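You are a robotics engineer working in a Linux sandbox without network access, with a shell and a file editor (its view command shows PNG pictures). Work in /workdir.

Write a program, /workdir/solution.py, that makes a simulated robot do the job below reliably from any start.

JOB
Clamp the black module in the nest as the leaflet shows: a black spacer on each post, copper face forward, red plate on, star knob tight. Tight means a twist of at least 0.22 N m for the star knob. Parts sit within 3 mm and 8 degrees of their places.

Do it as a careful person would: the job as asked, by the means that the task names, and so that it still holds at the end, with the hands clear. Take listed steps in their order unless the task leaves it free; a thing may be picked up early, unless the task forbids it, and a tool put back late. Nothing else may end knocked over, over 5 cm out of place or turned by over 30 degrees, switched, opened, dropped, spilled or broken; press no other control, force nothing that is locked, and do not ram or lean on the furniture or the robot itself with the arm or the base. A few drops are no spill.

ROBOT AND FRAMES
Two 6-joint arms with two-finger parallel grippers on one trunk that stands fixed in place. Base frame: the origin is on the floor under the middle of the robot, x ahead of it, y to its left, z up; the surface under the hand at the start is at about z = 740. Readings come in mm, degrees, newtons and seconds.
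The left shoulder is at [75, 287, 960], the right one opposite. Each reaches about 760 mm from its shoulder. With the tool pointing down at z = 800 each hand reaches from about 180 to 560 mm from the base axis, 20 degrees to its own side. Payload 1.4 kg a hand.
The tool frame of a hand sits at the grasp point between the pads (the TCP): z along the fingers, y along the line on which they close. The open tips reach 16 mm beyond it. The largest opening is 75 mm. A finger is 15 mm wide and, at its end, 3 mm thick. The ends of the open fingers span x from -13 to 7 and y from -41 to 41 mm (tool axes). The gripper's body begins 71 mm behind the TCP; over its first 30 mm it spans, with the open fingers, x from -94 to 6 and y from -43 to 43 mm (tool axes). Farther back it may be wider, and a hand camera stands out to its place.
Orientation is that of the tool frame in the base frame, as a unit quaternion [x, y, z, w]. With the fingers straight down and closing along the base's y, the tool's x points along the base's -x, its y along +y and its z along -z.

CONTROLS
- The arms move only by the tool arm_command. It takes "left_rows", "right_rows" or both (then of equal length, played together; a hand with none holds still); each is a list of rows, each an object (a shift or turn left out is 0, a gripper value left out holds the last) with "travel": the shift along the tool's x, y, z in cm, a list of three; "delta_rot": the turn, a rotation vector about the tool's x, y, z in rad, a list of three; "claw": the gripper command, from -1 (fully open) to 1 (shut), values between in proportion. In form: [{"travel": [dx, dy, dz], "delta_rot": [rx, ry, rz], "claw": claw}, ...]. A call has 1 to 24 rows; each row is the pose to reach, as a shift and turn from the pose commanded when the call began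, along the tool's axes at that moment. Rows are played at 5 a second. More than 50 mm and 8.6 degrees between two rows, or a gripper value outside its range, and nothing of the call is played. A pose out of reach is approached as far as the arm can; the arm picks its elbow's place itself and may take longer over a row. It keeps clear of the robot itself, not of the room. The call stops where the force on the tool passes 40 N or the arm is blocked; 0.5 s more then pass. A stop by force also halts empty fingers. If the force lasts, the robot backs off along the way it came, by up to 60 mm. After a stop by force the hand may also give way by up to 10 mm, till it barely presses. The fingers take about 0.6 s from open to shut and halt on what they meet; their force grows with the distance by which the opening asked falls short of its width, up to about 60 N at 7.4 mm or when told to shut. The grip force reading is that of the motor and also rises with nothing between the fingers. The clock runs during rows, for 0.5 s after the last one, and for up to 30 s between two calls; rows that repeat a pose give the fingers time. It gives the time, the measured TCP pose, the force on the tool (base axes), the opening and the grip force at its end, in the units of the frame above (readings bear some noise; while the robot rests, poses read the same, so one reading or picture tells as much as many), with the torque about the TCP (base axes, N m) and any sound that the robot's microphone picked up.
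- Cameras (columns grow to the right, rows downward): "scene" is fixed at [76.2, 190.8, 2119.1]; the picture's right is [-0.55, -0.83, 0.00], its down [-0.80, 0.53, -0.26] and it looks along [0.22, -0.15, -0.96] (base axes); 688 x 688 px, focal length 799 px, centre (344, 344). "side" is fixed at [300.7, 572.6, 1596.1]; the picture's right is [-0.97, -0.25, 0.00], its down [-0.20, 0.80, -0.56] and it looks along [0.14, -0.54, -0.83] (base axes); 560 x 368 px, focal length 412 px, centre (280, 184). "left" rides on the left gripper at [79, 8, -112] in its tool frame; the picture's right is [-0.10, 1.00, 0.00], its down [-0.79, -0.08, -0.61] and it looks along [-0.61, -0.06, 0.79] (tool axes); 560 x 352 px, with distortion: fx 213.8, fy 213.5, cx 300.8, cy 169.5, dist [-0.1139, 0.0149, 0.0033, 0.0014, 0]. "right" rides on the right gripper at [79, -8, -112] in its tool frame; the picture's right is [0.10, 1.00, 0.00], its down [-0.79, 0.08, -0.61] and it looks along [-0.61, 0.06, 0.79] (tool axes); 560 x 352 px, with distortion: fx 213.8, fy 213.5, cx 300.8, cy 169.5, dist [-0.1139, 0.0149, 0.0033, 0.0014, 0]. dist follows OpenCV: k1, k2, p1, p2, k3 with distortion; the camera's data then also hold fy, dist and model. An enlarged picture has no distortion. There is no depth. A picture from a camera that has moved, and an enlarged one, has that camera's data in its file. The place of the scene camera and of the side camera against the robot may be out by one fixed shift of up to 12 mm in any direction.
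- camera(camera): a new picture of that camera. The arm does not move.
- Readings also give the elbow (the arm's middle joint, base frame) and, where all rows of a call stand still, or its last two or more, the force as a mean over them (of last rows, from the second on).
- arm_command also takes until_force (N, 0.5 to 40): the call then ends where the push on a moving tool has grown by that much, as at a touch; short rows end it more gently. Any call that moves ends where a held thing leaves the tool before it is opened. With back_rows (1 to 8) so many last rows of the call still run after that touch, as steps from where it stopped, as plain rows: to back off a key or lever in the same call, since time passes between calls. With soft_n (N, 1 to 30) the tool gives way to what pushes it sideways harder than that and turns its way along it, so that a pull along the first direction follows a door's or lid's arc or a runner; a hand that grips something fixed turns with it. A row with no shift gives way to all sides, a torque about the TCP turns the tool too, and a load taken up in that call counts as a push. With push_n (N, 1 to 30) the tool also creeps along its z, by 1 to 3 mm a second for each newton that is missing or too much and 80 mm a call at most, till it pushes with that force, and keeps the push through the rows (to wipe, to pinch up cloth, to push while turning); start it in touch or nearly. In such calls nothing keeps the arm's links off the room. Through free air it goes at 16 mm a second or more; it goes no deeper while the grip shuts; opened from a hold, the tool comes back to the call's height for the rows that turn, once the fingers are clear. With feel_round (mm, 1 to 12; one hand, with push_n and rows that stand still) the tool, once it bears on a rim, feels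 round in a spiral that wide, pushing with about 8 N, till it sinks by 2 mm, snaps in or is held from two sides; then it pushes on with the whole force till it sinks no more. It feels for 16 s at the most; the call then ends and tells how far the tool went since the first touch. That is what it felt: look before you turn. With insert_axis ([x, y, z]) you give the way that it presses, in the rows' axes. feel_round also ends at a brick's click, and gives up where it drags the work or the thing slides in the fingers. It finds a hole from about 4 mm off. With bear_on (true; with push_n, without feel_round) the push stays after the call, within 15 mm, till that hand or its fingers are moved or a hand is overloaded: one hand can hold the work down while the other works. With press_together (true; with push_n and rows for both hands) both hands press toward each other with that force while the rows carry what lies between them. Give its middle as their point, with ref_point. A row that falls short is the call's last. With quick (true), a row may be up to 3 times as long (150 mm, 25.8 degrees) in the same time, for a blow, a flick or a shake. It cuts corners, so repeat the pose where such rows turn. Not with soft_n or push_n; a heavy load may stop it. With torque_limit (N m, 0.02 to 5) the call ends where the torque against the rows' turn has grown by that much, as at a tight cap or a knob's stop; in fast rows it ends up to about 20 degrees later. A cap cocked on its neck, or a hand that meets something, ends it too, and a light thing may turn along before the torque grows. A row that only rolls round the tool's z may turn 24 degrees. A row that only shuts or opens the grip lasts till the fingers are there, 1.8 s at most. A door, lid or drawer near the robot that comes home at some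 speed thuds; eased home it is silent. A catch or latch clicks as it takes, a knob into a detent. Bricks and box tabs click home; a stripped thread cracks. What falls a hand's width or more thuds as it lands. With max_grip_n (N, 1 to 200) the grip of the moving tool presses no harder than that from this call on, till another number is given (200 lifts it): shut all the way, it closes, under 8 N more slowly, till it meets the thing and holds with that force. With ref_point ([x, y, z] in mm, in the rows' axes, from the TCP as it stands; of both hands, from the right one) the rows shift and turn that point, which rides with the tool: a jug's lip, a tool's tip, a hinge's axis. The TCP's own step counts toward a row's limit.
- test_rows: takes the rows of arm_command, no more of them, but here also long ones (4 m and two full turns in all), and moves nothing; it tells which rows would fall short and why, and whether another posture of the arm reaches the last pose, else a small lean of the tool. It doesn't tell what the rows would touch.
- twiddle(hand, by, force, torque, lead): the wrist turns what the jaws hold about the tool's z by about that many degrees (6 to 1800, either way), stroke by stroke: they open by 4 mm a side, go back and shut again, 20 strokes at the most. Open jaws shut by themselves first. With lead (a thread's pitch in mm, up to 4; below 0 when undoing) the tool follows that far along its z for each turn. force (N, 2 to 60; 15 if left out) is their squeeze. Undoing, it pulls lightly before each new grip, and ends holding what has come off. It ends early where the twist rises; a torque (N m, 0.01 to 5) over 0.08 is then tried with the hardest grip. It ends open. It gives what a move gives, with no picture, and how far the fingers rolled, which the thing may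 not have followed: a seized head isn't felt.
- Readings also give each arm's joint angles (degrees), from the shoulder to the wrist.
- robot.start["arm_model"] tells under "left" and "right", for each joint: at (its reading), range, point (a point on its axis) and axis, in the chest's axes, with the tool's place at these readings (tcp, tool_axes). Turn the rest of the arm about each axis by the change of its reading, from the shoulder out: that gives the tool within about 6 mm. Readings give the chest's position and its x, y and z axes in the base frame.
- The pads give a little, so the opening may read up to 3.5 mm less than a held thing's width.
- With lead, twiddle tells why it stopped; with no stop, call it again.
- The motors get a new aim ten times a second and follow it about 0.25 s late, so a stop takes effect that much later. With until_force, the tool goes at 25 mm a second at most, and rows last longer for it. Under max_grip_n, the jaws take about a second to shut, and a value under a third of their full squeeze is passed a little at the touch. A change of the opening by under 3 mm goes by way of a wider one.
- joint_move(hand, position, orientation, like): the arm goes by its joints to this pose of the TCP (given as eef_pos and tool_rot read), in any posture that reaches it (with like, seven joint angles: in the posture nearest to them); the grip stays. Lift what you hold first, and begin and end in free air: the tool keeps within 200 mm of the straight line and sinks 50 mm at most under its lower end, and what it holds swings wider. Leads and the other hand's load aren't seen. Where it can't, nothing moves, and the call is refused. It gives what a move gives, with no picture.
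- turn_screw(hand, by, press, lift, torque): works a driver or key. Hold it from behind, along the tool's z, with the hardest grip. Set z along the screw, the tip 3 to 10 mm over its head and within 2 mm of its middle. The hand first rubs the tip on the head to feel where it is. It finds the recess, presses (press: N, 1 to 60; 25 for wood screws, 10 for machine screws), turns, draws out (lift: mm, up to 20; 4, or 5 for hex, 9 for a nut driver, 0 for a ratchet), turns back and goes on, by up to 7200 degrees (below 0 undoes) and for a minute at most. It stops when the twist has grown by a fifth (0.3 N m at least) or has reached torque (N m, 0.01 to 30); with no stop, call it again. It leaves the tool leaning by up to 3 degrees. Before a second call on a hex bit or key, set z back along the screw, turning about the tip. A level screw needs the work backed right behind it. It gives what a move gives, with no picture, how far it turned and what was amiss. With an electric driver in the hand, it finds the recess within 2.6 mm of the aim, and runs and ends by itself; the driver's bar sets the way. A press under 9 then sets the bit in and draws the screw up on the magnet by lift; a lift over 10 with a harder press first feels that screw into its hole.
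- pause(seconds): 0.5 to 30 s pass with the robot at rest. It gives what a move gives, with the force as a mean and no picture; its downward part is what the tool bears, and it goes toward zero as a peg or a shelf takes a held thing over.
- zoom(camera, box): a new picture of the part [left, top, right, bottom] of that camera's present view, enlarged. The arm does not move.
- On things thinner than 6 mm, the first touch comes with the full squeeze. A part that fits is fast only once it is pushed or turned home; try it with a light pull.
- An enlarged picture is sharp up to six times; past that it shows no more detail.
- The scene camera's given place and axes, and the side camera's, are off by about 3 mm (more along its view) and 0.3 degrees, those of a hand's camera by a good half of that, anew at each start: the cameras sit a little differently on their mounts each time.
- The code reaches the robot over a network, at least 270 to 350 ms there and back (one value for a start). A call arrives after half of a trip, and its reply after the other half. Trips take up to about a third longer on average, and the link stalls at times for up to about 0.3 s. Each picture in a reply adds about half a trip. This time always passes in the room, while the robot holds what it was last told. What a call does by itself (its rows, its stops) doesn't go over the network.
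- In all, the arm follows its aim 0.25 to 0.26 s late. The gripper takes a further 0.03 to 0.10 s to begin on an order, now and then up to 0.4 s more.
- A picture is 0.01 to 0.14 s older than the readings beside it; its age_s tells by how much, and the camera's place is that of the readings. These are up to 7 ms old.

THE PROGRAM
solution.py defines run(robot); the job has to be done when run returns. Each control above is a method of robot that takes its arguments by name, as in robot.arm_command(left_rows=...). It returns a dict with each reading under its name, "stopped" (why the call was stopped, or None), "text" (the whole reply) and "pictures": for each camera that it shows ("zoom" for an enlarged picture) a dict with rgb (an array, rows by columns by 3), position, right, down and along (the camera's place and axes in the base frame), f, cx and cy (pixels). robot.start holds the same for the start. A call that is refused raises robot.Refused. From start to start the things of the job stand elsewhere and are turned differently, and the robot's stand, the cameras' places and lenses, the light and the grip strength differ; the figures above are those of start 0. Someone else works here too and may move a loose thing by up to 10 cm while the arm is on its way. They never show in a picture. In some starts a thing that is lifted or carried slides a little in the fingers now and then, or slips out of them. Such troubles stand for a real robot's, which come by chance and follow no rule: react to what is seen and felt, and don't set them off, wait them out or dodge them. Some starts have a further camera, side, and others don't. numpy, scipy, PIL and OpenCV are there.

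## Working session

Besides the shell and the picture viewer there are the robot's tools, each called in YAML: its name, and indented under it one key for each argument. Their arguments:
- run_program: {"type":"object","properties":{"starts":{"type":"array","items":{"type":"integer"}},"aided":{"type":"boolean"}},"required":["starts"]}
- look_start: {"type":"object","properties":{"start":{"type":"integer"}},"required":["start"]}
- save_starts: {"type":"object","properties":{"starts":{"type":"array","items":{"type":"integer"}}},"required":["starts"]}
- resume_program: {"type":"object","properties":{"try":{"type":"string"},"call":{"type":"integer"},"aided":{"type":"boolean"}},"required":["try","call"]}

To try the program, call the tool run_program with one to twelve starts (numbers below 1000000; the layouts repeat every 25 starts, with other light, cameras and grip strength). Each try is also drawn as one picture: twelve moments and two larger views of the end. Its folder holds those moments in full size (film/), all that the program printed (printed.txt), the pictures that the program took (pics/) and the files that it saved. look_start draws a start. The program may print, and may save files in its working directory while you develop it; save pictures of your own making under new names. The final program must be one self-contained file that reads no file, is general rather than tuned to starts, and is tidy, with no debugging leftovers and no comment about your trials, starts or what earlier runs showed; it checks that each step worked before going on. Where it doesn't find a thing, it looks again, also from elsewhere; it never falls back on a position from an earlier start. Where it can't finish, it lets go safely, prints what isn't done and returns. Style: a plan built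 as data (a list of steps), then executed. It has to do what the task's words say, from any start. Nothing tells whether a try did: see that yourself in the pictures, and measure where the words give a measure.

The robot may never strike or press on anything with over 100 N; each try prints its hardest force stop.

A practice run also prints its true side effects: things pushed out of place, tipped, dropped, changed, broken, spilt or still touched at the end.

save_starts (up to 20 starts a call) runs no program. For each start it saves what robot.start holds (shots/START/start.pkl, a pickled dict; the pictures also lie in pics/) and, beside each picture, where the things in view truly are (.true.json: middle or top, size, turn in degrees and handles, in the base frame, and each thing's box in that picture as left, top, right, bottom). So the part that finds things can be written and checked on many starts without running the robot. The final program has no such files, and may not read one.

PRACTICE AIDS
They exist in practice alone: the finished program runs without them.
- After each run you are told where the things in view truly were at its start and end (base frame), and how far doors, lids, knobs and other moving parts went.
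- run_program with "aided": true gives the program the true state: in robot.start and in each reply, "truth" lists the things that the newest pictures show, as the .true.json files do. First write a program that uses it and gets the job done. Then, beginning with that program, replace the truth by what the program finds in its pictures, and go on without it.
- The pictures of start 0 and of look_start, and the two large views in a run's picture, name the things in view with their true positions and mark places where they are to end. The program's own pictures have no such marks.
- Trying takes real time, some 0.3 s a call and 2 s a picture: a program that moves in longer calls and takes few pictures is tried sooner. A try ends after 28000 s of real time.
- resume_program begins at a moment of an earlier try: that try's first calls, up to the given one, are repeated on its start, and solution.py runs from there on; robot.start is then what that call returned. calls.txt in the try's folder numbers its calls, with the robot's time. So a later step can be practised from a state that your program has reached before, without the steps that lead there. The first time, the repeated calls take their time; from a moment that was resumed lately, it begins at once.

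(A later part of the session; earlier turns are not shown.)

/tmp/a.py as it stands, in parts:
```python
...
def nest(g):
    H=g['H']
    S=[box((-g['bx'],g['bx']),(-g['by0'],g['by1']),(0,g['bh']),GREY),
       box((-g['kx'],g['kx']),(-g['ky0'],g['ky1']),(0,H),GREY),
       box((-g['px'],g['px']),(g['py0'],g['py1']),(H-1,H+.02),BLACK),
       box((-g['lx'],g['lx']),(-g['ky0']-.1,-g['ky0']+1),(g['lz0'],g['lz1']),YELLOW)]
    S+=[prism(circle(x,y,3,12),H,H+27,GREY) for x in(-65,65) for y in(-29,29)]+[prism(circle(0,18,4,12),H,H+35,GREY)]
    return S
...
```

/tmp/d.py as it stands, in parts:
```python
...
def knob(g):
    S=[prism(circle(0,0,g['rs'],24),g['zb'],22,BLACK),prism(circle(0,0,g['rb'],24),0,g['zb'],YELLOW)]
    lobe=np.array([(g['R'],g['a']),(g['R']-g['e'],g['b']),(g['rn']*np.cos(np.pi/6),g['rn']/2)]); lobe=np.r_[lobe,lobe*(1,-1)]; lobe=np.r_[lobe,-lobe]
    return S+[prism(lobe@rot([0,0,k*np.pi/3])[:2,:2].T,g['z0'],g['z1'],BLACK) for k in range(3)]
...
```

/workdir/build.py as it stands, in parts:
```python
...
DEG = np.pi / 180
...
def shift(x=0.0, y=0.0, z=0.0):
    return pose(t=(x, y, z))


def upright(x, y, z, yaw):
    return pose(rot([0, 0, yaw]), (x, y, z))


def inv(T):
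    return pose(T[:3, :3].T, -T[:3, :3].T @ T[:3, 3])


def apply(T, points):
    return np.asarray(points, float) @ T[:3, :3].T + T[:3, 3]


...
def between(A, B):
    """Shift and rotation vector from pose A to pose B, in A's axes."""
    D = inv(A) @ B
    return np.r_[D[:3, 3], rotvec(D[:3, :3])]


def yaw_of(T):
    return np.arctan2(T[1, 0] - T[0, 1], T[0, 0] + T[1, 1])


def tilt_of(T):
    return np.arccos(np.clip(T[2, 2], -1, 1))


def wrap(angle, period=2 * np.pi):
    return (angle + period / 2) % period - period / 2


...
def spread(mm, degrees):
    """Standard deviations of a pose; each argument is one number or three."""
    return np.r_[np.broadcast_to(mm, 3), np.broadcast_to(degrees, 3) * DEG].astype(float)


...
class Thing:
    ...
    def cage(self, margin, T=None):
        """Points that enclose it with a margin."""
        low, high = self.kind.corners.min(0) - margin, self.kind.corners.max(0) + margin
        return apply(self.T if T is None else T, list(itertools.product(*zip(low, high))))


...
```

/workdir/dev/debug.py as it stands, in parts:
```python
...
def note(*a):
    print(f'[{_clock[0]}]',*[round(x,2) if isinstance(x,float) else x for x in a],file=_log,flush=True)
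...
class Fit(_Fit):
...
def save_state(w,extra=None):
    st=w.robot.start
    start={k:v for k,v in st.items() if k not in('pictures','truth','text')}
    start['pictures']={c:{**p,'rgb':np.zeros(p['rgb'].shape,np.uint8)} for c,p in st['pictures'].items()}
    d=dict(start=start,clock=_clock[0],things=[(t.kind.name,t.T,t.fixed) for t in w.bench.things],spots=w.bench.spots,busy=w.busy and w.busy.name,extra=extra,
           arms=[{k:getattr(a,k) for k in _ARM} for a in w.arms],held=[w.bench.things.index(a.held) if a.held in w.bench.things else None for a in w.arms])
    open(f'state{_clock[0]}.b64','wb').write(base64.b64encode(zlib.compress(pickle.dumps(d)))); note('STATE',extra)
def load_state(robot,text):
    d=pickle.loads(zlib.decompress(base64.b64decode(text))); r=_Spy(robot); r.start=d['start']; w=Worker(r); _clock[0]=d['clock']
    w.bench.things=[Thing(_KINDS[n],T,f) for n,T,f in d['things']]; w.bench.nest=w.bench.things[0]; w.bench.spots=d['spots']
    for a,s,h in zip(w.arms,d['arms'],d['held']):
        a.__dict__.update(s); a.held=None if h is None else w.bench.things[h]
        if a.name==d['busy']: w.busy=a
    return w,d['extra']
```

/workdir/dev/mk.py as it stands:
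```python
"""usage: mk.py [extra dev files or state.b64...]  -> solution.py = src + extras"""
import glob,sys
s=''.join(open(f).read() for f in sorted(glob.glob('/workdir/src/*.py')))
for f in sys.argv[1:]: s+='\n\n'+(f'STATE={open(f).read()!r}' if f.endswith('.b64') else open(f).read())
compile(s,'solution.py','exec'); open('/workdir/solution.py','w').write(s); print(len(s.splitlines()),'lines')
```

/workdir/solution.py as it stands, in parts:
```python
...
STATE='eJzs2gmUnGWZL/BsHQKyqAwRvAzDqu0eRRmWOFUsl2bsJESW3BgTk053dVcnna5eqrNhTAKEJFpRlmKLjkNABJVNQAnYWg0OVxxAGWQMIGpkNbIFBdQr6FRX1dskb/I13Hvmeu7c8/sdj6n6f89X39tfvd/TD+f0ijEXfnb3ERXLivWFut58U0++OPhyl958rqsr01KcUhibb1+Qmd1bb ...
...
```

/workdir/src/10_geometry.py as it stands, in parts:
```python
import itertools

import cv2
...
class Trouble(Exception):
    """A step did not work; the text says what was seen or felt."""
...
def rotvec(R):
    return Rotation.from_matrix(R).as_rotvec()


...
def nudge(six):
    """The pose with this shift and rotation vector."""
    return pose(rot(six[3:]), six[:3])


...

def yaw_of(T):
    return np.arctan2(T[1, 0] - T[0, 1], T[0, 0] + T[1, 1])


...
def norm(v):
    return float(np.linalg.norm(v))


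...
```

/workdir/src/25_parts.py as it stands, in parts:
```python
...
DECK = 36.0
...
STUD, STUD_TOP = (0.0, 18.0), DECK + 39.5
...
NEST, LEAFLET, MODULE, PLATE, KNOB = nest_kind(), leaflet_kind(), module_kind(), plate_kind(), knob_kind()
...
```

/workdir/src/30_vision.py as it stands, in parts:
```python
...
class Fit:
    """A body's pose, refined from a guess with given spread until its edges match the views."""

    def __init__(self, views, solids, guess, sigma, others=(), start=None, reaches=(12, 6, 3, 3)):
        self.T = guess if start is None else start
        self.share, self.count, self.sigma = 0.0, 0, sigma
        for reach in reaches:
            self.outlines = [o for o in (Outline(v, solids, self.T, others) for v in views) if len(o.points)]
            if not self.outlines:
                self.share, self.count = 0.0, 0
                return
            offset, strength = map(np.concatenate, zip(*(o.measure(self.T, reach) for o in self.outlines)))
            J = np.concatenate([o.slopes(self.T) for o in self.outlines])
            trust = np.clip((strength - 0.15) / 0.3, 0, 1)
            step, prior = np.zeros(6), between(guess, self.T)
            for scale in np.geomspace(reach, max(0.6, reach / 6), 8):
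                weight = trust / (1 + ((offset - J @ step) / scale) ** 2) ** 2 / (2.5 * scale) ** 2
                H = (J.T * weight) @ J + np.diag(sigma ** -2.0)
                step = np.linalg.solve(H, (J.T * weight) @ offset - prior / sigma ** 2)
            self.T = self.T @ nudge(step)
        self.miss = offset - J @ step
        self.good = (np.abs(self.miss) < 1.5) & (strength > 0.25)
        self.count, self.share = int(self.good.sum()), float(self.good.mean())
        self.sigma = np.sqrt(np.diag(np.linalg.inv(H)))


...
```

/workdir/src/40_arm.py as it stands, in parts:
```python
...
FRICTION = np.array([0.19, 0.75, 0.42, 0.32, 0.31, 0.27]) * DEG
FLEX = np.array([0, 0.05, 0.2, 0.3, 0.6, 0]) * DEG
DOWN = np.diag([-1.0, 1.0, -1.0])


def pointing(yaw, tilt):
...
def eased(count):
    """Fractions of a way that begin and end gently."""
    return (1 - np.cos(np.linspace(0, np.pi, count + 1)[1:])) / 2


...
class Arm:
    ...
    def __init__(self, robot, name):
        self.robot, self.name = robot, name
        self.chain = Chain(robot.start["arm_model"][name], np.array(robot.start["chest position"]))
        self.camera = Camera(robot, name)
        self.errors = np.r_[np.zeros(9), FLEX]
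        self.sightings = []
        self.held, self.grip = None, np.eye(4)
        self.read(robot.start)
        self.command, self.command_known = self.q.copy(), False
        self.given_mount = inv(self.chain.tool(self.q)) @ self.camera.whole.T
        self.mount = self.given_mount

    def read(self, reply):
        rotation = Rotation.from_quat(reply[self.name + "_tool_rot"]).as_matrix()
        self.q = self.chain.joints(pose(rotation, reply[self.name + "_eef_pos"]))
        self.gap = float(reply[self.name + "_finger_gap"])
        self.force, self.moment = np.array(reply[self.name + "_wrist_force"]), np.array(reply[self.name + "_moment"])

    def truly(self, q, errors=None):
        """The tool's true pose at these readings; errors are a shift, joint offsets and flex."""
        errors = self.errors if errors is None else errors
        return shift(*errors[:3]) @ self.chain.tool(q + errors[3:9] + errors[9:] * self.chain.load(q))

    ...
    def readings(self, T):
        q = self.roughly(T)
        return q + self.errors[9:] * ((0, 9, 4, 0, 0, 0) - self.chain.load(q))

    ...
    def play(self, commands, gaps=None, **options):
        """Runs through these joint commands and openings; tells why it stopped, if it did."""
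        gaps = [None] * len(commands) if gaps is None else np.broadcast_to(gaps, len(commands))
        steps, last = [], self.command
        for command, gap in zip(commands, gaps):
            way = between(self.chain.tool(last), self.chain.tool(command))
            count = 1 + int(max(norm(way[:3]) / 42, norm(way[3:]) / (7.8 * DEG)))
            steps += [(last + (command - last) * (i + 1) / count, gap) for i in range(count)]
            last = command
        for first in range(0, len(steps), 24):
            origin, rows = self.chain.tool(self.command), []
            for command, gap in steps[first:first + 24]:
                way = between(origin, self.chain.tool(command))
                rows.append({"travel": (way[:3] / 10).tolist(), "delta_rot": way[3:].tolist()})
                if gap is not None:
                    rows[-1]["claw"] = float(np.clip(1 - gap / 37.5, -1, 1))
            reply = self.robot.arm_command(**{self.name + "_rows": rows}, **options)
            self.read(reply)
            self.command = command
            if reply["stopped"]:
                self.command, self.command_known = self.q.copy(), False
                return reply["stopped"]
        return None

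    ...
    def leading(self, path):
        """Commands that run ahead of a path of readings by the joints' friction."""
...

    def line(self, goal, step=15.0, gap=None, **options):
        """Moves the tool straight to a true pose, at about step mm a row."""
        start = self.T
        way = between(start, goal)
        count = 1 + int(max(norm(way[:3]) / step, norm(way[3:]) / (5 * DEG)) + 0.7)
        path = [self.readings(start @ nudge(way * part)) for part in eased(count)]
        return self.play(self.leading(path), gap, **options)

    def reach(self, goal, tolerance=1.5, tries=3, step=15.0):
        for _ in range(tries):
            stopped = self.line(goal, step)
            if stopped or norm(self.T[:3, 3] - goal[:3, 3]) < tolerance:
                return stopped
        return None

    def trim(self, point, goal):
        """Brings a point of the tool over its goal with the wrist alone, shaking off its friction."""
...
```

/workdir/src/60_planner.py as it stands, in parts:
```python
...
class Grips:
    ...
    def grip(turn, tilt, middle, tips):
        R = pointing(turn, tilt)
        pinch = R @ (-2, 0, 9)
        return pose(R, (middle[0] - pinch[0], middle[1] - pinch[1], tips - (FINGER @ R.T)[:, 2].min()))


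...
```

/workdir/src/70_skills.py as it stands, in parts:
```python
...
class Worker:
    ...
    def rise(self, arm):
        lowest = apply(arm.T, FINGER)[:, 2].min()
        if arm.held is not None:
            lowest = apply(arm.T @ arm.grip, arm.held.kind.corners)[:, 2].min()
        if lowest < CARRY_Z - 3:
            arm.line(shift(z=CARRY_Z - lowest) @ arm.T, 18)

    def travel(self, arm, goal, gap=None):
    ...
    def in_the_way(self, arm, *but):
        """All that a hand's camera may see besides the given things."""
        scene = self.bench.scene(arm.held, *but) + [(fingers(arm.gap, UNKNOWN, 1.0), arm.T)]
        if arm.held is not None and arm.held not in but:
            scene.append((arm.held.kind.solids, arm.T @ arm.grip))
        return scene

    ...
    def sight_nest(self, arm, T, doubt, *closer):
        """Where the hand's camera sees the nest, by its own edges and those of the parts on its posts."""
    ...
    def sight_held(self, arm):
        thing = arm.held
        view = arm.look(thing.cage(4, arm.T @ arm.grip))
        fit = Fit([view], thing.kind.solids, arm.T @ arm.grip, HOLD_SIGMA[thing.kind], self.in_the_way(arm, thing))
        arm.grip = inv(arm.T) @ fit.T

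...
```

View /workdir/start0/pics/000_scene.png

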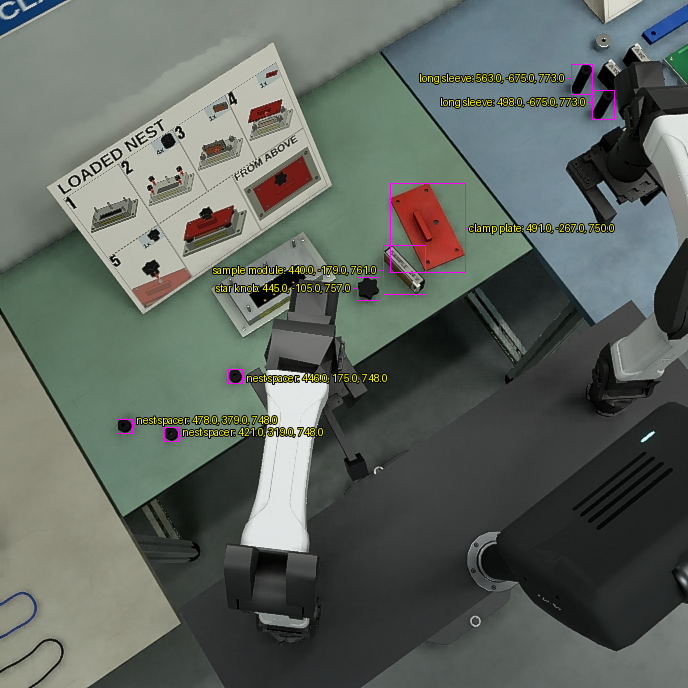

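```bash
cd /workdir && cat > dev/p3.py <<'EOF'
def run(robot):
    w,goal=load_state(robot,STATE); arm=w.busy; nest=w.bench.nest.T; yaw0=yaw_of(inv(nest)@goal)
    def tool(yaw,h): return nest@upright(*STUD,DECK+22+h,yaw0+yaw*DEG)@inv(arm.grip)
    def twist():
        axis=apply(nest,(*STUD,DECK+50)); return (arm.moment+np.cross(arm.T[:3,3]-axis,arm.force)/1000)[2]
    def err():
        T=inv(nest@shift(*STUD,DECK+22))@arm.T@arm.grip
        return np.r_[T[:3,3],wrap(yaw_of(T)-yaw0)/DEG,tilt_of(T)/DEG,arm.gap],arm.force,np.array2string(arm.moment,precision=2),float(twist())
    def look(h,yaw):
        v=arm.look(arm.held.cage(8,arm.T@arm.grip)); K=nest@upright(*STUD,DECK+22+h,yaw0+yaw*DEG)
        f=Fit([v],KNOB.solids,K,spread((1,1,3),(1.5,1.5,5)),w.in_the_way(arm,arm.held)); b=between(nest@upright(*STUD,DECK+22,yaw0+yaw*DEG),f.T)/[1,1,1,DEG,DEG,DEG]; note('knob',b); return b
    def arc(a,b,h,n): return [arm.readings(tool(y,h)) for y in np.linspace(a,b,n+1)[1:]]
    w.travel(arm,tool(30,30)); w.sight_held(arm); nest=w.sight_nest(arm,nest,4)
    arm.reach(tool(30,22),1.2,3,step=8); nest=w.sight_nest(arm,nest,1.5); note(*err())
    arm.trim(arm.grip[:3,3],tool(30,22)); note(*err())
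    arm.line(tool(30,11),3); note('down',*err())
    arm.play(arm.leading(arc(30,-30,5,9))); note('first',*err())
    h=6.7
    for k in range(44):
        arm.play([arm.q]*3,[0,48,48])
        if k%6==0: look(h,-30)
        path=arm.leading(arc(-30,30,h,8)); arm.play(path+path[-1:]*3,[48]*8+[30,0,0]); 
        h=max(h-1.25/6,0)
        if k<24:
            s=arm.play(arm.leading(arc(30,-30,h-(3 if k<3 else 0),8)),torque_limit=0.8); note(k,'turned',h,*err())
            if s: arm.play(arm.leading(arc(err()[0][3],-30,h,8)),torque_limit=0.8); note(k,'again',h,*err())
        else:
            note(k,'shut',*err())
            for a in range(30,-30,-12):
                arm.play(arm.leading(arc(a,a-12,h,3)),torque_limit=0.8); note(k,'step',a-12,*err())
                if twist()>0.35 or err()[0][3]>a-12+5: break
            else: continue
            save_state(w,(nest,yaw0,h))
            a=err()[0][3]
            for j in range(1,6):
                arm.play(arm.leading(arc(a,a-2*j,h,1))*2); note('creep',a-2*j,*err())
                if twist()>0.6: break
            break
    arm.play([arm.q]*3,[0,48,48]); note('open',*err()); look(0,err()[0][3]); arm.held=None; w.rise(arm)
EOF
python3 dev/mk.py dev/debug.py runs/011_start5/state252.b64 dev/p3.py
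```

```text
1242 lines
```

resume_program:
  try: "runs/011_start5"
  call: 252

```text
start 5: the program ran to its end; ended at 844 s after 200 calls; force stops 0; side effects: none; picture: runs/014_start5/film.png
truly, at the start (base frame, mm): sample module middle [583.0, 237.0, 761.0], turned 154.0 degrees; clamp plate middle [520.0, -330.0, 750.0], turned -69.0 degrees; nest spacer middle [441.0, 177.0, 748.0], turned 136.0 degrees; nest spacer middle [384.0, 123.0, 748.0], turned 5.0 degrees; nest spacer middle [484.0, 82.0, 748.0], turned 44.0 degrees; nest spacer middle [402.0, -110.0, 748.0], turned -117.0 degrees; star knob middle [408.0, 1.0, 757.0], turned 89.0 degrees
truly, at the end (base frame, mm): sample module middle [535.0, -73.0, 771.0], turned -90.0 degrees; clamp plate middle [553.0, -73.0, 802.0], turned -90.0 degrees; nest spacer middle [524.0, -8.0, 784.0], turned 126.0 degrees; nest spacer middle [582.0, -138.0, 784.0], turned -28.0 degrees; nest spacer middle [524.0, -138.0, 784.0], turned 19.0 degrees; star knob middle [571.0, -73.0, 815.0], turned 63.0 degrees; nest leaflet middle [739.0, -58.0, 873.0], turned -86.0 degrees; electronic load middle [483.0, 670.0, 799.0], turned -90.0 degrees
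```

```bash
cd /workdir; grep -v ' fit ' runs/014_start5/log.txt | cut -c1-150 | awk 'NR<=40 || NR>=0' | head -45; echo ...; grep -v ' fit ' runs/014_start5/log.txt | cut -c1-150 | tail -32
```

```text
[259] [ 1.6  0.7 22.9 29.7  0.4 35.4] [-3.  -1.4 -2.3] [ 0.03 -0.03  0.03] 0.01
[260] [-0.2 -1.3 21.2 30.   0.5 35.4] [0.2 0.  0.1] [0.   0.   0.01] 0.01
[261] down [ 0.2  0.1 10.7 30.   0.  35.4] [ 5.9  2.8 -0.1] [ 0.    0.05 -0.07] -0.04
[262] first [  0.    0.3   6.2 -28.7   0.4  35.4] [-5.7 -3.6  0.6] [-0.43  0.34  0.09] 0.12
[264] knob [0.3 0.1 6.7 0.1 0.2 1.4]
[266] 0 turned 6.49 [ -0.2  -0.9   4.5 -28.8   0.8  35.9] [-9.5 -6.3  0.3] [-0.19  0.06  0.14] 0.2
[269] 1 turned 6.28 [  1.2  -0.5   4.5 -29.    0.9  36.6] [-6.9 -2.6  0.1] [-0.46  0.21  0.09] 0.11
[272] 2 turned 6.08 [ -0.1  -0.6   2.8 -29.1   0.9  37. ] [-9.6 -4.7 -0.1] [-0.3   0.06  0.12] 0.16
[275] 3 turned 5.87 [  0.1  -0.6   3.7 -29.1   0.7  37.5] [-9.7 -5.4 -0.4] [-0.34  0.02  0.17] 0.22
[278] 4 turned 5.66 [  2.   -0.9   4.  -28.9   1.2  38.6] [-8.6 -3.2  0.4] [-0.55  0.14  0.09] 0.1
[281] 5 turned 5.45 [  1.8  -0.    4.5 -29.    1.2  39.2] [-10.3  -4.9   0.1] [-0.34 -0.18  0.13] 0.16
[283] knob [-0.1 -0.   6.7  0.2 -0.3  2.4]
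[285] 6 turned 5.24 [ -0.   -0.7   2.9 -28.7   1.1  39.6] [-9.7 -6.2 -0.6] [-0.38 -0.02  0.12] 0.18
[288] 7 turned 5.03 [  1.9  -0.3   2.3 -28.9   0.9  39.5] [-11.5  -4.9  -0.2] [-0.4  -0.35  0.14] 0.16
[291] 8 turned 4.83 [  0.8  -0.1   3.2 -29.2   0.7  39.5] [-11.2  -4.2  -0.7] [-0.14 -0.31  0.06] 0.09
[294] 9 turned 4.62 [  0.   -1.4   2.5 -29.4   0.7  38.7] [-10.4  -5.9  -0.1] [-0.16 -0.13  0.1 ] 0.16
[297] 10 turned 4.41 [  0.9  -0.7   1.7 -29.5   0.9  38.1] [-9.2 -4.7  0.3] [-0.29 -0.13  0.09] 0.13
[300] 11 turned 4.2 [  1.5  -0.2   1.6 -29.5   0.7  37.1] [-5.9 -2.7  0.1] [-0.28  0.03  0.04] 0.05
[302] knob [ 0.9  0.3  4.4  0.2 -0.1 -8.5]
[304] 12 turned 3.99 [  0.4  -1.2   1.5 -28.9   0.5  36.4] [-6.3 -3.7 -0.4] [-0.29  0.02  0.1 ] 0.13
[307] 13 turned 3.78 [  1.   -0.6   1.8 -29.1   0.5  35.5] [-0.4  0.4 -0.6] [-0.3   0.16  0.07] 0.07
[310] 14 turned 3.58 [ -0.3  -1.    1.4 -29.1   0.7  35.9] [ 1.  -0.3 -0.6] [-0.2   0.04  0.1 ] 0.1
[313] 15 turned 3.37 [  1.7  -0.4   1.5 -28.8   0.9  36.4] [-1.4 -1.3  0.3] [-0.42  0.18  0.12] 0.13
[316] 16 turned 3.16 [ -0.2  -1.2   0.2 -28.9   0.7  36.7] [-11.8  -6.2   0.9] [-0.03 -0.22  0.1 ] 0.16
[319] 17 turned 2.95 [  1.1  -1.    0.7 -29.1   0.7  38.3] [-6.3 -3.6 -0.1] [-0.36  0.08  0.13] 0.16
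[321] knob [ 0.8  0.2  4.1 -0.8  0.8  5.8]
[323] 18 turned 2.74 [  1.3  -0.2   0.1 -29.3   0.9  38.6] [-7.7 -4.3  0.8] [-0.48  0.08  0.1 ] 0.13
[326] 19 turned 2.53 [  0.2  -1.5   0.  -28.7   0.9  39.2] [0.9 0.4 0. ] [-0.42  0.24  0.13] 0.13
[329] 20 turned 2.33 [  0.2  -1.4   0.5 -28.9   0.9  39.7] [-1.9 -1.1 -0.4] [-0.42  0.22  0.15] 0.16
[332] 21 turned 2.12 [  0.9  -0.8  -0.5 -29.1   0.8  39.6] [3.9 1.8 0.5] [-0.38  0.08  0.12] 0.11
[335] 22 turned 1.91 [ -0.4  -1.5  -0.9 -29.2   0.8  39.5] [ 0.3  0.4 -0.1] [-0.21 -0.06  0.09] 0.09
[338] 23 turned 1.7 [  1.1  -0.5  -1.4 -29.2   0.9  39.2] [-7.8 -3.7 -0.1] [-0.33 -0.17  0.1 ] 0.12
[340] knob [ 0.1  0.1  0.8 -0.2  0.  -2. ]
[341] 24 shut [ 0.9 -0.9 -0.6 29.8  0.1 38.3] [-7.  -2.6  0.6] [ 0.04 -0.2  -0.06] -0.11
[342] 24 step 18 [-1.3 -2.  -0.3 18.9  0.1 38.3] [1.6 0.2 0.4] [-0.09 -0.03  0.04] 0.05
[343] 24 step 6 [-0.  -1.3 -0.3  6.9  0.2 38.2] [6.4 3.3 0.5] [-0.22  0.07  0.11] 0.12
[344] 24 step -6 [ 1.4 -0.6 -0.5 -5.4  0.4 38.2] [5.5 3.1 3.2] [-0.38  0.03  0.12] 0.12
[345] 24 step -18 [  0.   -1.5  -1.  -17.3   0.6  38.2] [-2.2 -0.9 -0.1] [-0.31 -0.02  0.12] 0.12
[346] 24 step -30 [  1.5  -0.7  -1.3 -29.1   0.8  38.2] [-10.5  -6.1   0.7] [-0.1  -0.12  0.08] 0.12
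[348] 25 shut [ 0.9 -0.2 -0.7 29.5  0.  37.2] [-4.7 -1.3  0.5] [-0.08  0.07 -0.1 ] -0.13
[349] 25 step 18 [-1.5 -1.2 -0.4 18.7  0.  37.2] [-1.1 -0.6  0.4] [-0.03 -0.15  0.15] 0.15
[350] 25 step 6 [-1.2 -1.4  0.2  6.6  0.3 37.2] [10.1  4.6  1.5] [-0.14  0.24  0.09] 0.09
[351] 25 step -6 [ 0.4 -0.6 -0.2 -5.5  0.4 37.2] [2.3 0.5 1. ] [-0.23 -0.16  0.1 ] 0.11
[352] 25 step -18 [  0.4  -1.2  -0.9 -17.    0.5  37.2] [-4.4 -2.   0.4] [-0.24  0.01  0.11] 0.12
[353] 25 step -30 [  0.5  -0.8  -0.9 -29.1   0.8  36.9] [-7.2 -3.4  0.8] [-0.29 -0.08  0.1 ] 0.13
...
[421] 35 step 6 [-1.  -0.7 -1.6  6.6  0.4 39.6] [ 8.5  3.8 -0.5] [-0.3   0.12  0.1 ] 0.11
[422] 35 step -6 [-0.  -0.6 -1.6 -5.1  0.4 39.6] [ 6.2  3.9 -0.4] [-0.37  0.14  0.12] 0.11
[423] 35 step -18 [  0.1  -0.5  -2.6 -17.2   0.8  39.6] [-7.3 -3.2  0.1] [-0.3  -0.01  0.12] 0.13
[424] 35 step -30 [  1.5  -0.2  -2.6 -28.8   0.8  39.6] [-9.6 -5.3 -0.3] [-0.45  0.04  0.13] 0.16
[426] knob [ 1.   0.7  0.5 -0.  -0.1 -0.3]
[427] 36 shut [-0.3  0.  -2.1 29.6  0.3 39.3] [-5.2 -1.3  0.7] [-0.02  0.01 -0.07] -0.1
[428] 36 step 18 [-1.2 -0.3 -1.4 18.5  0.3 39.3] [6.9 2.7 1.4] [-0.2  -0.05  0.09] 0.11
[429] 36 step 6 [-1.4 -0.3 -1.7  6.5  0.4 39.3] [ 2.6  1.8 -0.4] [-0.24 -0.13  0.08] 0.08
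[430] 36 step -6 [-0.9 -0.1 -1.5 -5.4  0.6 39.3] [8.  4.2 0. ] [-0.35  0.16  0.11] 0.1
[431] 36 step -18 [ -0.4  -0.2  -2.7 -17.5   0.7  39.5] [-11.7  -4.6   0.5] [-0.11 -0.41  0.11] 0.13
[432] 36 step -30 [  0.4  -0.   -2.5 -29.6   0.7  39.2] [-11.2  -4.1  -0.1] [-0.32 -0.32  0.13] 0.16
[434] 37 shut [ 0.3 -0.1 -2.1 30.3  0.2 39. ] [-9.4 -1.5 -0.5] [-0.03 -0.39 -0.02] -0.09
[435] 37 step 18 [-1.5 -0.9 -1.4 18.4  0.3 39. ] [8.1 3.2 1.2] [-0.21  0.03  0.1 ] 0.12
[436] 37 step 6 [-1.2 -0.2 -1.4  6.5  0.4 39. ] [8.9 3.6 1.9] [-0.25  0.1   0.12] 0.13
[437] 37 step -6 [ 0.5  0.1 -2.  -5.2  0.5 39. ] [-0.5  0.   0.5] [-0.24  0.06  0.13] 0.13
[438] 37 step -18 [  0.4  -0.5  -2.5 -16.7   0.7  39. ] [-3.2 -1.2  0.2] [-0.2  -0.02  0.16] 0.16
[439] 37 step -30 [  1.1  -0.1  -2.4 -28.2   0.8  39. ] [-5.  -3.1 -0.1] [-0.43  0.05  0.22] 0.24
[441] 38 shut [-0.  -0.3 -2.1 29.4  0.1 38.3] [-5.2 -1.4  0.2] [-0.08 -0.19 -0.15] -0.18
[442] 38 step 18 [-1.6 -0.3 -1.4 19.3  0.3 38.3] [7.9 3.5 0.1] [-0.16 -0.03  0.26] 0.28
[443] 38 step 6 [-1.1 -0.  -1.5  7.7  0.5 38.6] [7.4 2.4 1. ] [-0.2  -0.02  0.31] 0.33
[444] 38 step -6 [-1.5 -0.2 -1.5 -3.8  0.7 38.6] [10.3  4.   1.1] [-0.14  0.27  0.45] 0.44
[444] STATE (array([[  0. ,   1. ,  -0. , 546.7],
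       [ -1. ,   0. ,  -0. , -65. ],
       [ -0. ,   0. ,   1. , 740.5],
       [  0. ,   0. ,   0. ,   1. ]]), np.float64(3.905820179809117e-17), 0)
[445] creep -5.84 [ 1.5  0.5 -2.5 -4.4  0.6 38.6] [0.3 0.6 0.1] [-0.25 -0.18  0.3 ] 0.3
[446] creep -7.84 [-0.1 -0.6 -2.2 -5.7  0.6 38.3] [-6.6 -3.1  0.3] [-0.08 -0.19  0.32] 0.32
[447] creep -9.84 [ 0.2 -0.1 -1.3 -7.6  0.7 38.3] [ 4.   2.2 -2.5] [-0.21 -0.08  0.35] 0.35
[448] creep -11.84 [ 0.1 -0.2 -1.3 -9.8  0.6 38.3] [7.9 4.3 0. ] [-0.09  0.02  0.43] 0.42
[449] creep -13.84 [ -0.4  -0.6  -2.1 -11.4   0.5  38.2] [ 0.  -1.1  0.9] [-0.06 -0.03  0.36] 0.37
[450] open [ -0.3   0.1  -2.3 -11.4   0.5  48.2] [3.2 1.4 0.9] [-0.01  0.05  0.04] 0.04
[451] knob [-0.2 -0.3  0.8 -0.3 -0.1  0.4]
```

```bash
cd /workdir && python3 - <<'EOF'
import re
def sub(path, a, b, n=1):
    s=open(path).read(); assert s.count(a)>=1,(path,a); open(path,'w').write(s.replace(a,b) if n==0 else s.replace(a,b,n))
# geometry
sub('src/10_geometry.py','import itertools\n','''"""Clamps the black module in the nest: four spacers, the module, the red plate and the star knob.

The parts are found by fitting their shapes to the pictures. Each arm learns its own errors from views
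of the nest, and every pick and insertion is then steered and checked by the camera on the hand.
"""
import itertools
from collections import namedtuple
''')
sub('src/10_geometry.py','''def yaw_of(T):''','''def adjoint(T):
    """Turns a small nudge in the axes of pose T into the same nudge in the axes that T is given in."""
    R = T[:3, :3]
    return np.block([[R, np.cross(T[:3, 3], R.T).T], [np.zeros((3, 3)), R]])


def yaw_of(T):''')
# Fit with prior in other axes
sub('src/30_vision.py','''    """A body's pose, refined from a guess with given spread until its edges match the views."""

    def __init__(self, views, solids, guess, sigma, others=(), start=None, reaches=(12, 6, 3, 3)):
        self.T = guess if start is None else start
        self.share, self.count, self.sigma = 0.0, 0, sigma
''','''    """A body's pose, refined until its edges match the views; sigma is the guess's spread, in the given axes."""

    def __init__(self, views, solids, guess, sigma, others=(), reaches=(12, 6, 3, 3), axes=None, start=None):
        self.T = guess if start is None else start
        root = (np.eye(6) if axes is None else adjoint(inv(axes) @ guess)) / sigma[:, None]
        belief = root.T @ root
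''')
sub('src/30_vision.py','''                H = (J.T * weight) @ J + np.diag(sigma ** -2.0)
                step = np.linalg.solve(H, (J.T * weight) @ offset - prior / sigma ** 2)
''','''                step = np.linalg.solve((J.T * weight) @ J + belief, (J.T * weight) @ offset - belief @ prior)
''')
sub('src/30_vision.py','''        self.miss = offset - J @ step
        self.good = (np.abs(self.miss) < 1.5) & (strength > 0.25)
        self.count, self.share = int(self.good.sum()), float(self.good.mean())
        self.sigma = np.sqrt(np.diag(np.linalg.inv(H)))
''','''        self.good = (np.abs(offset - J @ step) < 1.5) & (strength > 0.25)
        self.count, self.share = int(self.good.sum()), float(self.good.mean())
''')
# arm
sub('src/40_arm.py','''        """Runs through these joint commands and openings; tells why it stopped, if it did."""''','''        """Runs through these joint commands and openings."""''')
sub('src/40_arm.py','''                self.command, self.command_known = self.q.copy(), False
                return reply["stopped"]
        return None
''','''                self.command, self.command_known = self.q.copy(), False
                raise Trouble(f"the {self.name} arm {reply['stopped']}")
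            if self.held is not None and self.gap < EMPTY:
                raise Trouble(f"the {self.held.kind.name} has slipped out")
''')
sub('src/40_arm.py','DOWN = np.diag([-1.0, 1.0, -1.0])\n','DOWN = np.diag([-1.0, 1.0, -1.0])\nEMPTY = 3.0\n')
s=open('src/40_arm.py').read()
s=s[:s.index('    def line(self')]+'''    def follow(self, poses, gaps=None, **options):
        self.play(self.leading([self.readings(T) for T in poses]), gaps, **options)

    def line(self, goal, step=15.0, gap=None):
        """Moves the tool straight to a true pose, at about step mm a row."""
        start = self.T
        way = between(start, goal)
        count = 1 + int(max(norm(way[:3]) / step, norm(way[3:]) / (5 * DEG)) + 0.7)
        self.follow([start @ nudge(way * part) for part in eased(count)], gap)

    def reach(self, goal, tolerance, step=8.0):
        for _ in range(2):
            if norm(self.T[:3, 3] - goal[:3, 3]) > tolerance:
                self.line(goal, step)

    def trim(self, point, goal):
        """Brings a point of the tool over its goal with the wrist alone, shaking off its friction."""
        def misses(q):
            T = self.truly(q)
            return np.r_[(apply(T, point) - apply(goal, point))[:2], rotvec(T[:3, :3] @ goal[:3, :3].T)[2] / DEG]

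        command, shake = self.q.copy(), np.r_[0, 0, 0, 1.8 * FRICTION[3:]]
        for _ in range(3):
            now = misses(self.q)
            if norm(now) < 0.7:
                return
            slopes = np.transpose([(misses(self.q + 1e-4 * np.eye(6)[i]) - now) / 1e-4 for i in (3, 4, 5)])
            command = command - np.r_[0, 0, 0, np.linalg.solve(slopes, now)]
            self.play([command + shake * size for size in (1, -0.9, 0.8, -0.7, 0.6, -0.5, 0.4, -0.3, 0)])

    def wiggle(self, size):
        """Circles with the wrist about what is commanded, in a spiral of up to size degrees."""
        phase = np.arange(1, 21) * np.pi / 3.5
        swing = np.c_[np.zeros((20, 3)), np.cos(phase), np.sin(phase), 1.5 * np.sin(phase * 0.6)]
        self.play(list(self.command + swing * np.linspace(0.5, 1, 20)[:, None] * size * DEG) + [self.command])

    def open(self, gap):
        """Opens the fingers after taking all push off them."""
        self.play([self.q] * 5, [self.gap * 0, self.gap * 0, (self.gap + gap) / 2, gap, gap])
'''
open('src/40_arm.py','w').write(s)
EOF
grep -n "def open" -A4 src/40_arm.py; grep -n "seated\|entered\|trimmed\|above\|seen" runs/011_start5/log.txt | cut -c1-110 | head -40
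```

```text
242:    def open(self, gap):
243-        """Opens the fingers after taking all push off them."""
244-        self.play([self.q] * 5, [self.gap * 0, self.gap * 0, (self.gap + gap) / 2, gap, gap])
24:[53] above [ 0.4 -0.6 27.6]
26:[55] above [ 0.1  0.4 26.1]
27:[55] trimmed [ 0.1  0.4 26.1]
29:[57] entered [-0.3  0.3 23.3] [-0.5 -0.6  1.2]
31:[59] seated [-0.8  0.3 -0.7] [0.1 0.4 3.5]
34:[61] seen [-0.8  0.9 -0.8] [0.1 0.4 3.5]
44:[79] above [ 1.3 -0.  27.5]
46:[81] above [-0.1  0.5 26.1]
48:[83] above [ 0.1  0.3 25.7]
49:[83] trimmed [ 0.1  0.3 25.7]
51:[85] entered [-1.1 -0.2 22.4] [-2.5  0.3  0.3]
53:[87] seated [-1.5 -0.3 -0.1] [-0.3  0.   3. ]
56:[89] seen [ 0.2  0.7 -0.2] [-0.3  0.   3. ]
66:[111] above [ 1.3 -1.  28.1]
68:[113] above [ 0.1 -0.6 27. ]
70:[115] above [ 0.1 -0.2 27.5]
71:[115] trimmed [ 0.1 -0.2 27.5]
73:[117] entered [-0.7  1.  24.2] [0.  0.4 1.7]
75:[119] seated [ 0.3  0.9 -1.2] [0.6 0.5 4.1]
78:[121] seen [ 0.7  0.2 -0. ] [0.6 0.5 4.1]
88:[144] above [ 2.3  0.1 28.3]
90:[146] above [ 0.5  0.8 28.7]
92:[148] above [-0.1  0.5 28.6]
93:[149] trimmed [ 0.1 -0.3 28.7]
95:[151] entered [-0.9  0.4 23.1] [0.8 1.  1.8]
97:[153] seated [-0.9  0.4 -0. ] [-1.4 -1.2  3.8]
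100:[155] seen [-0.1  0.7  0.1] [-1.4 -1.2  3.8]
116:[197] above [ 1.3 -0.9 25.3]
118:[199] above [ 1.3 -0.5 23. ]
120:[201] above [ 1.  -0.2 23. ]
121:[202] trimmed [ 1.2 -1.7 20.1]
123:[204] entered [-0.2 -2.2 20.4] [ 1.2 -0.9  0.3]
125:[206] seated [ 0.1 -2.   1.3] [ 1.2 -0.7  4.6]
128:[208] seen [ 0.7 -0.9  1.3] [ 1.2 -0.7  4.6]
138:[228] above [ 0.8  0.3 19.9]
140:[230] above [ 0.9 -0.4 16.1]
142:[232] above [ 0.7 -0.4 13.6]
143:[233] trimmed [ 0.  -0.9 11.5]
145:[235] entered [-1.  -1.2  5. ] [ 7.   3.8 -2.7]
147:[237] seated [-0.5 -1.6  0.1] [-1.6 -1.3  1.6]
```

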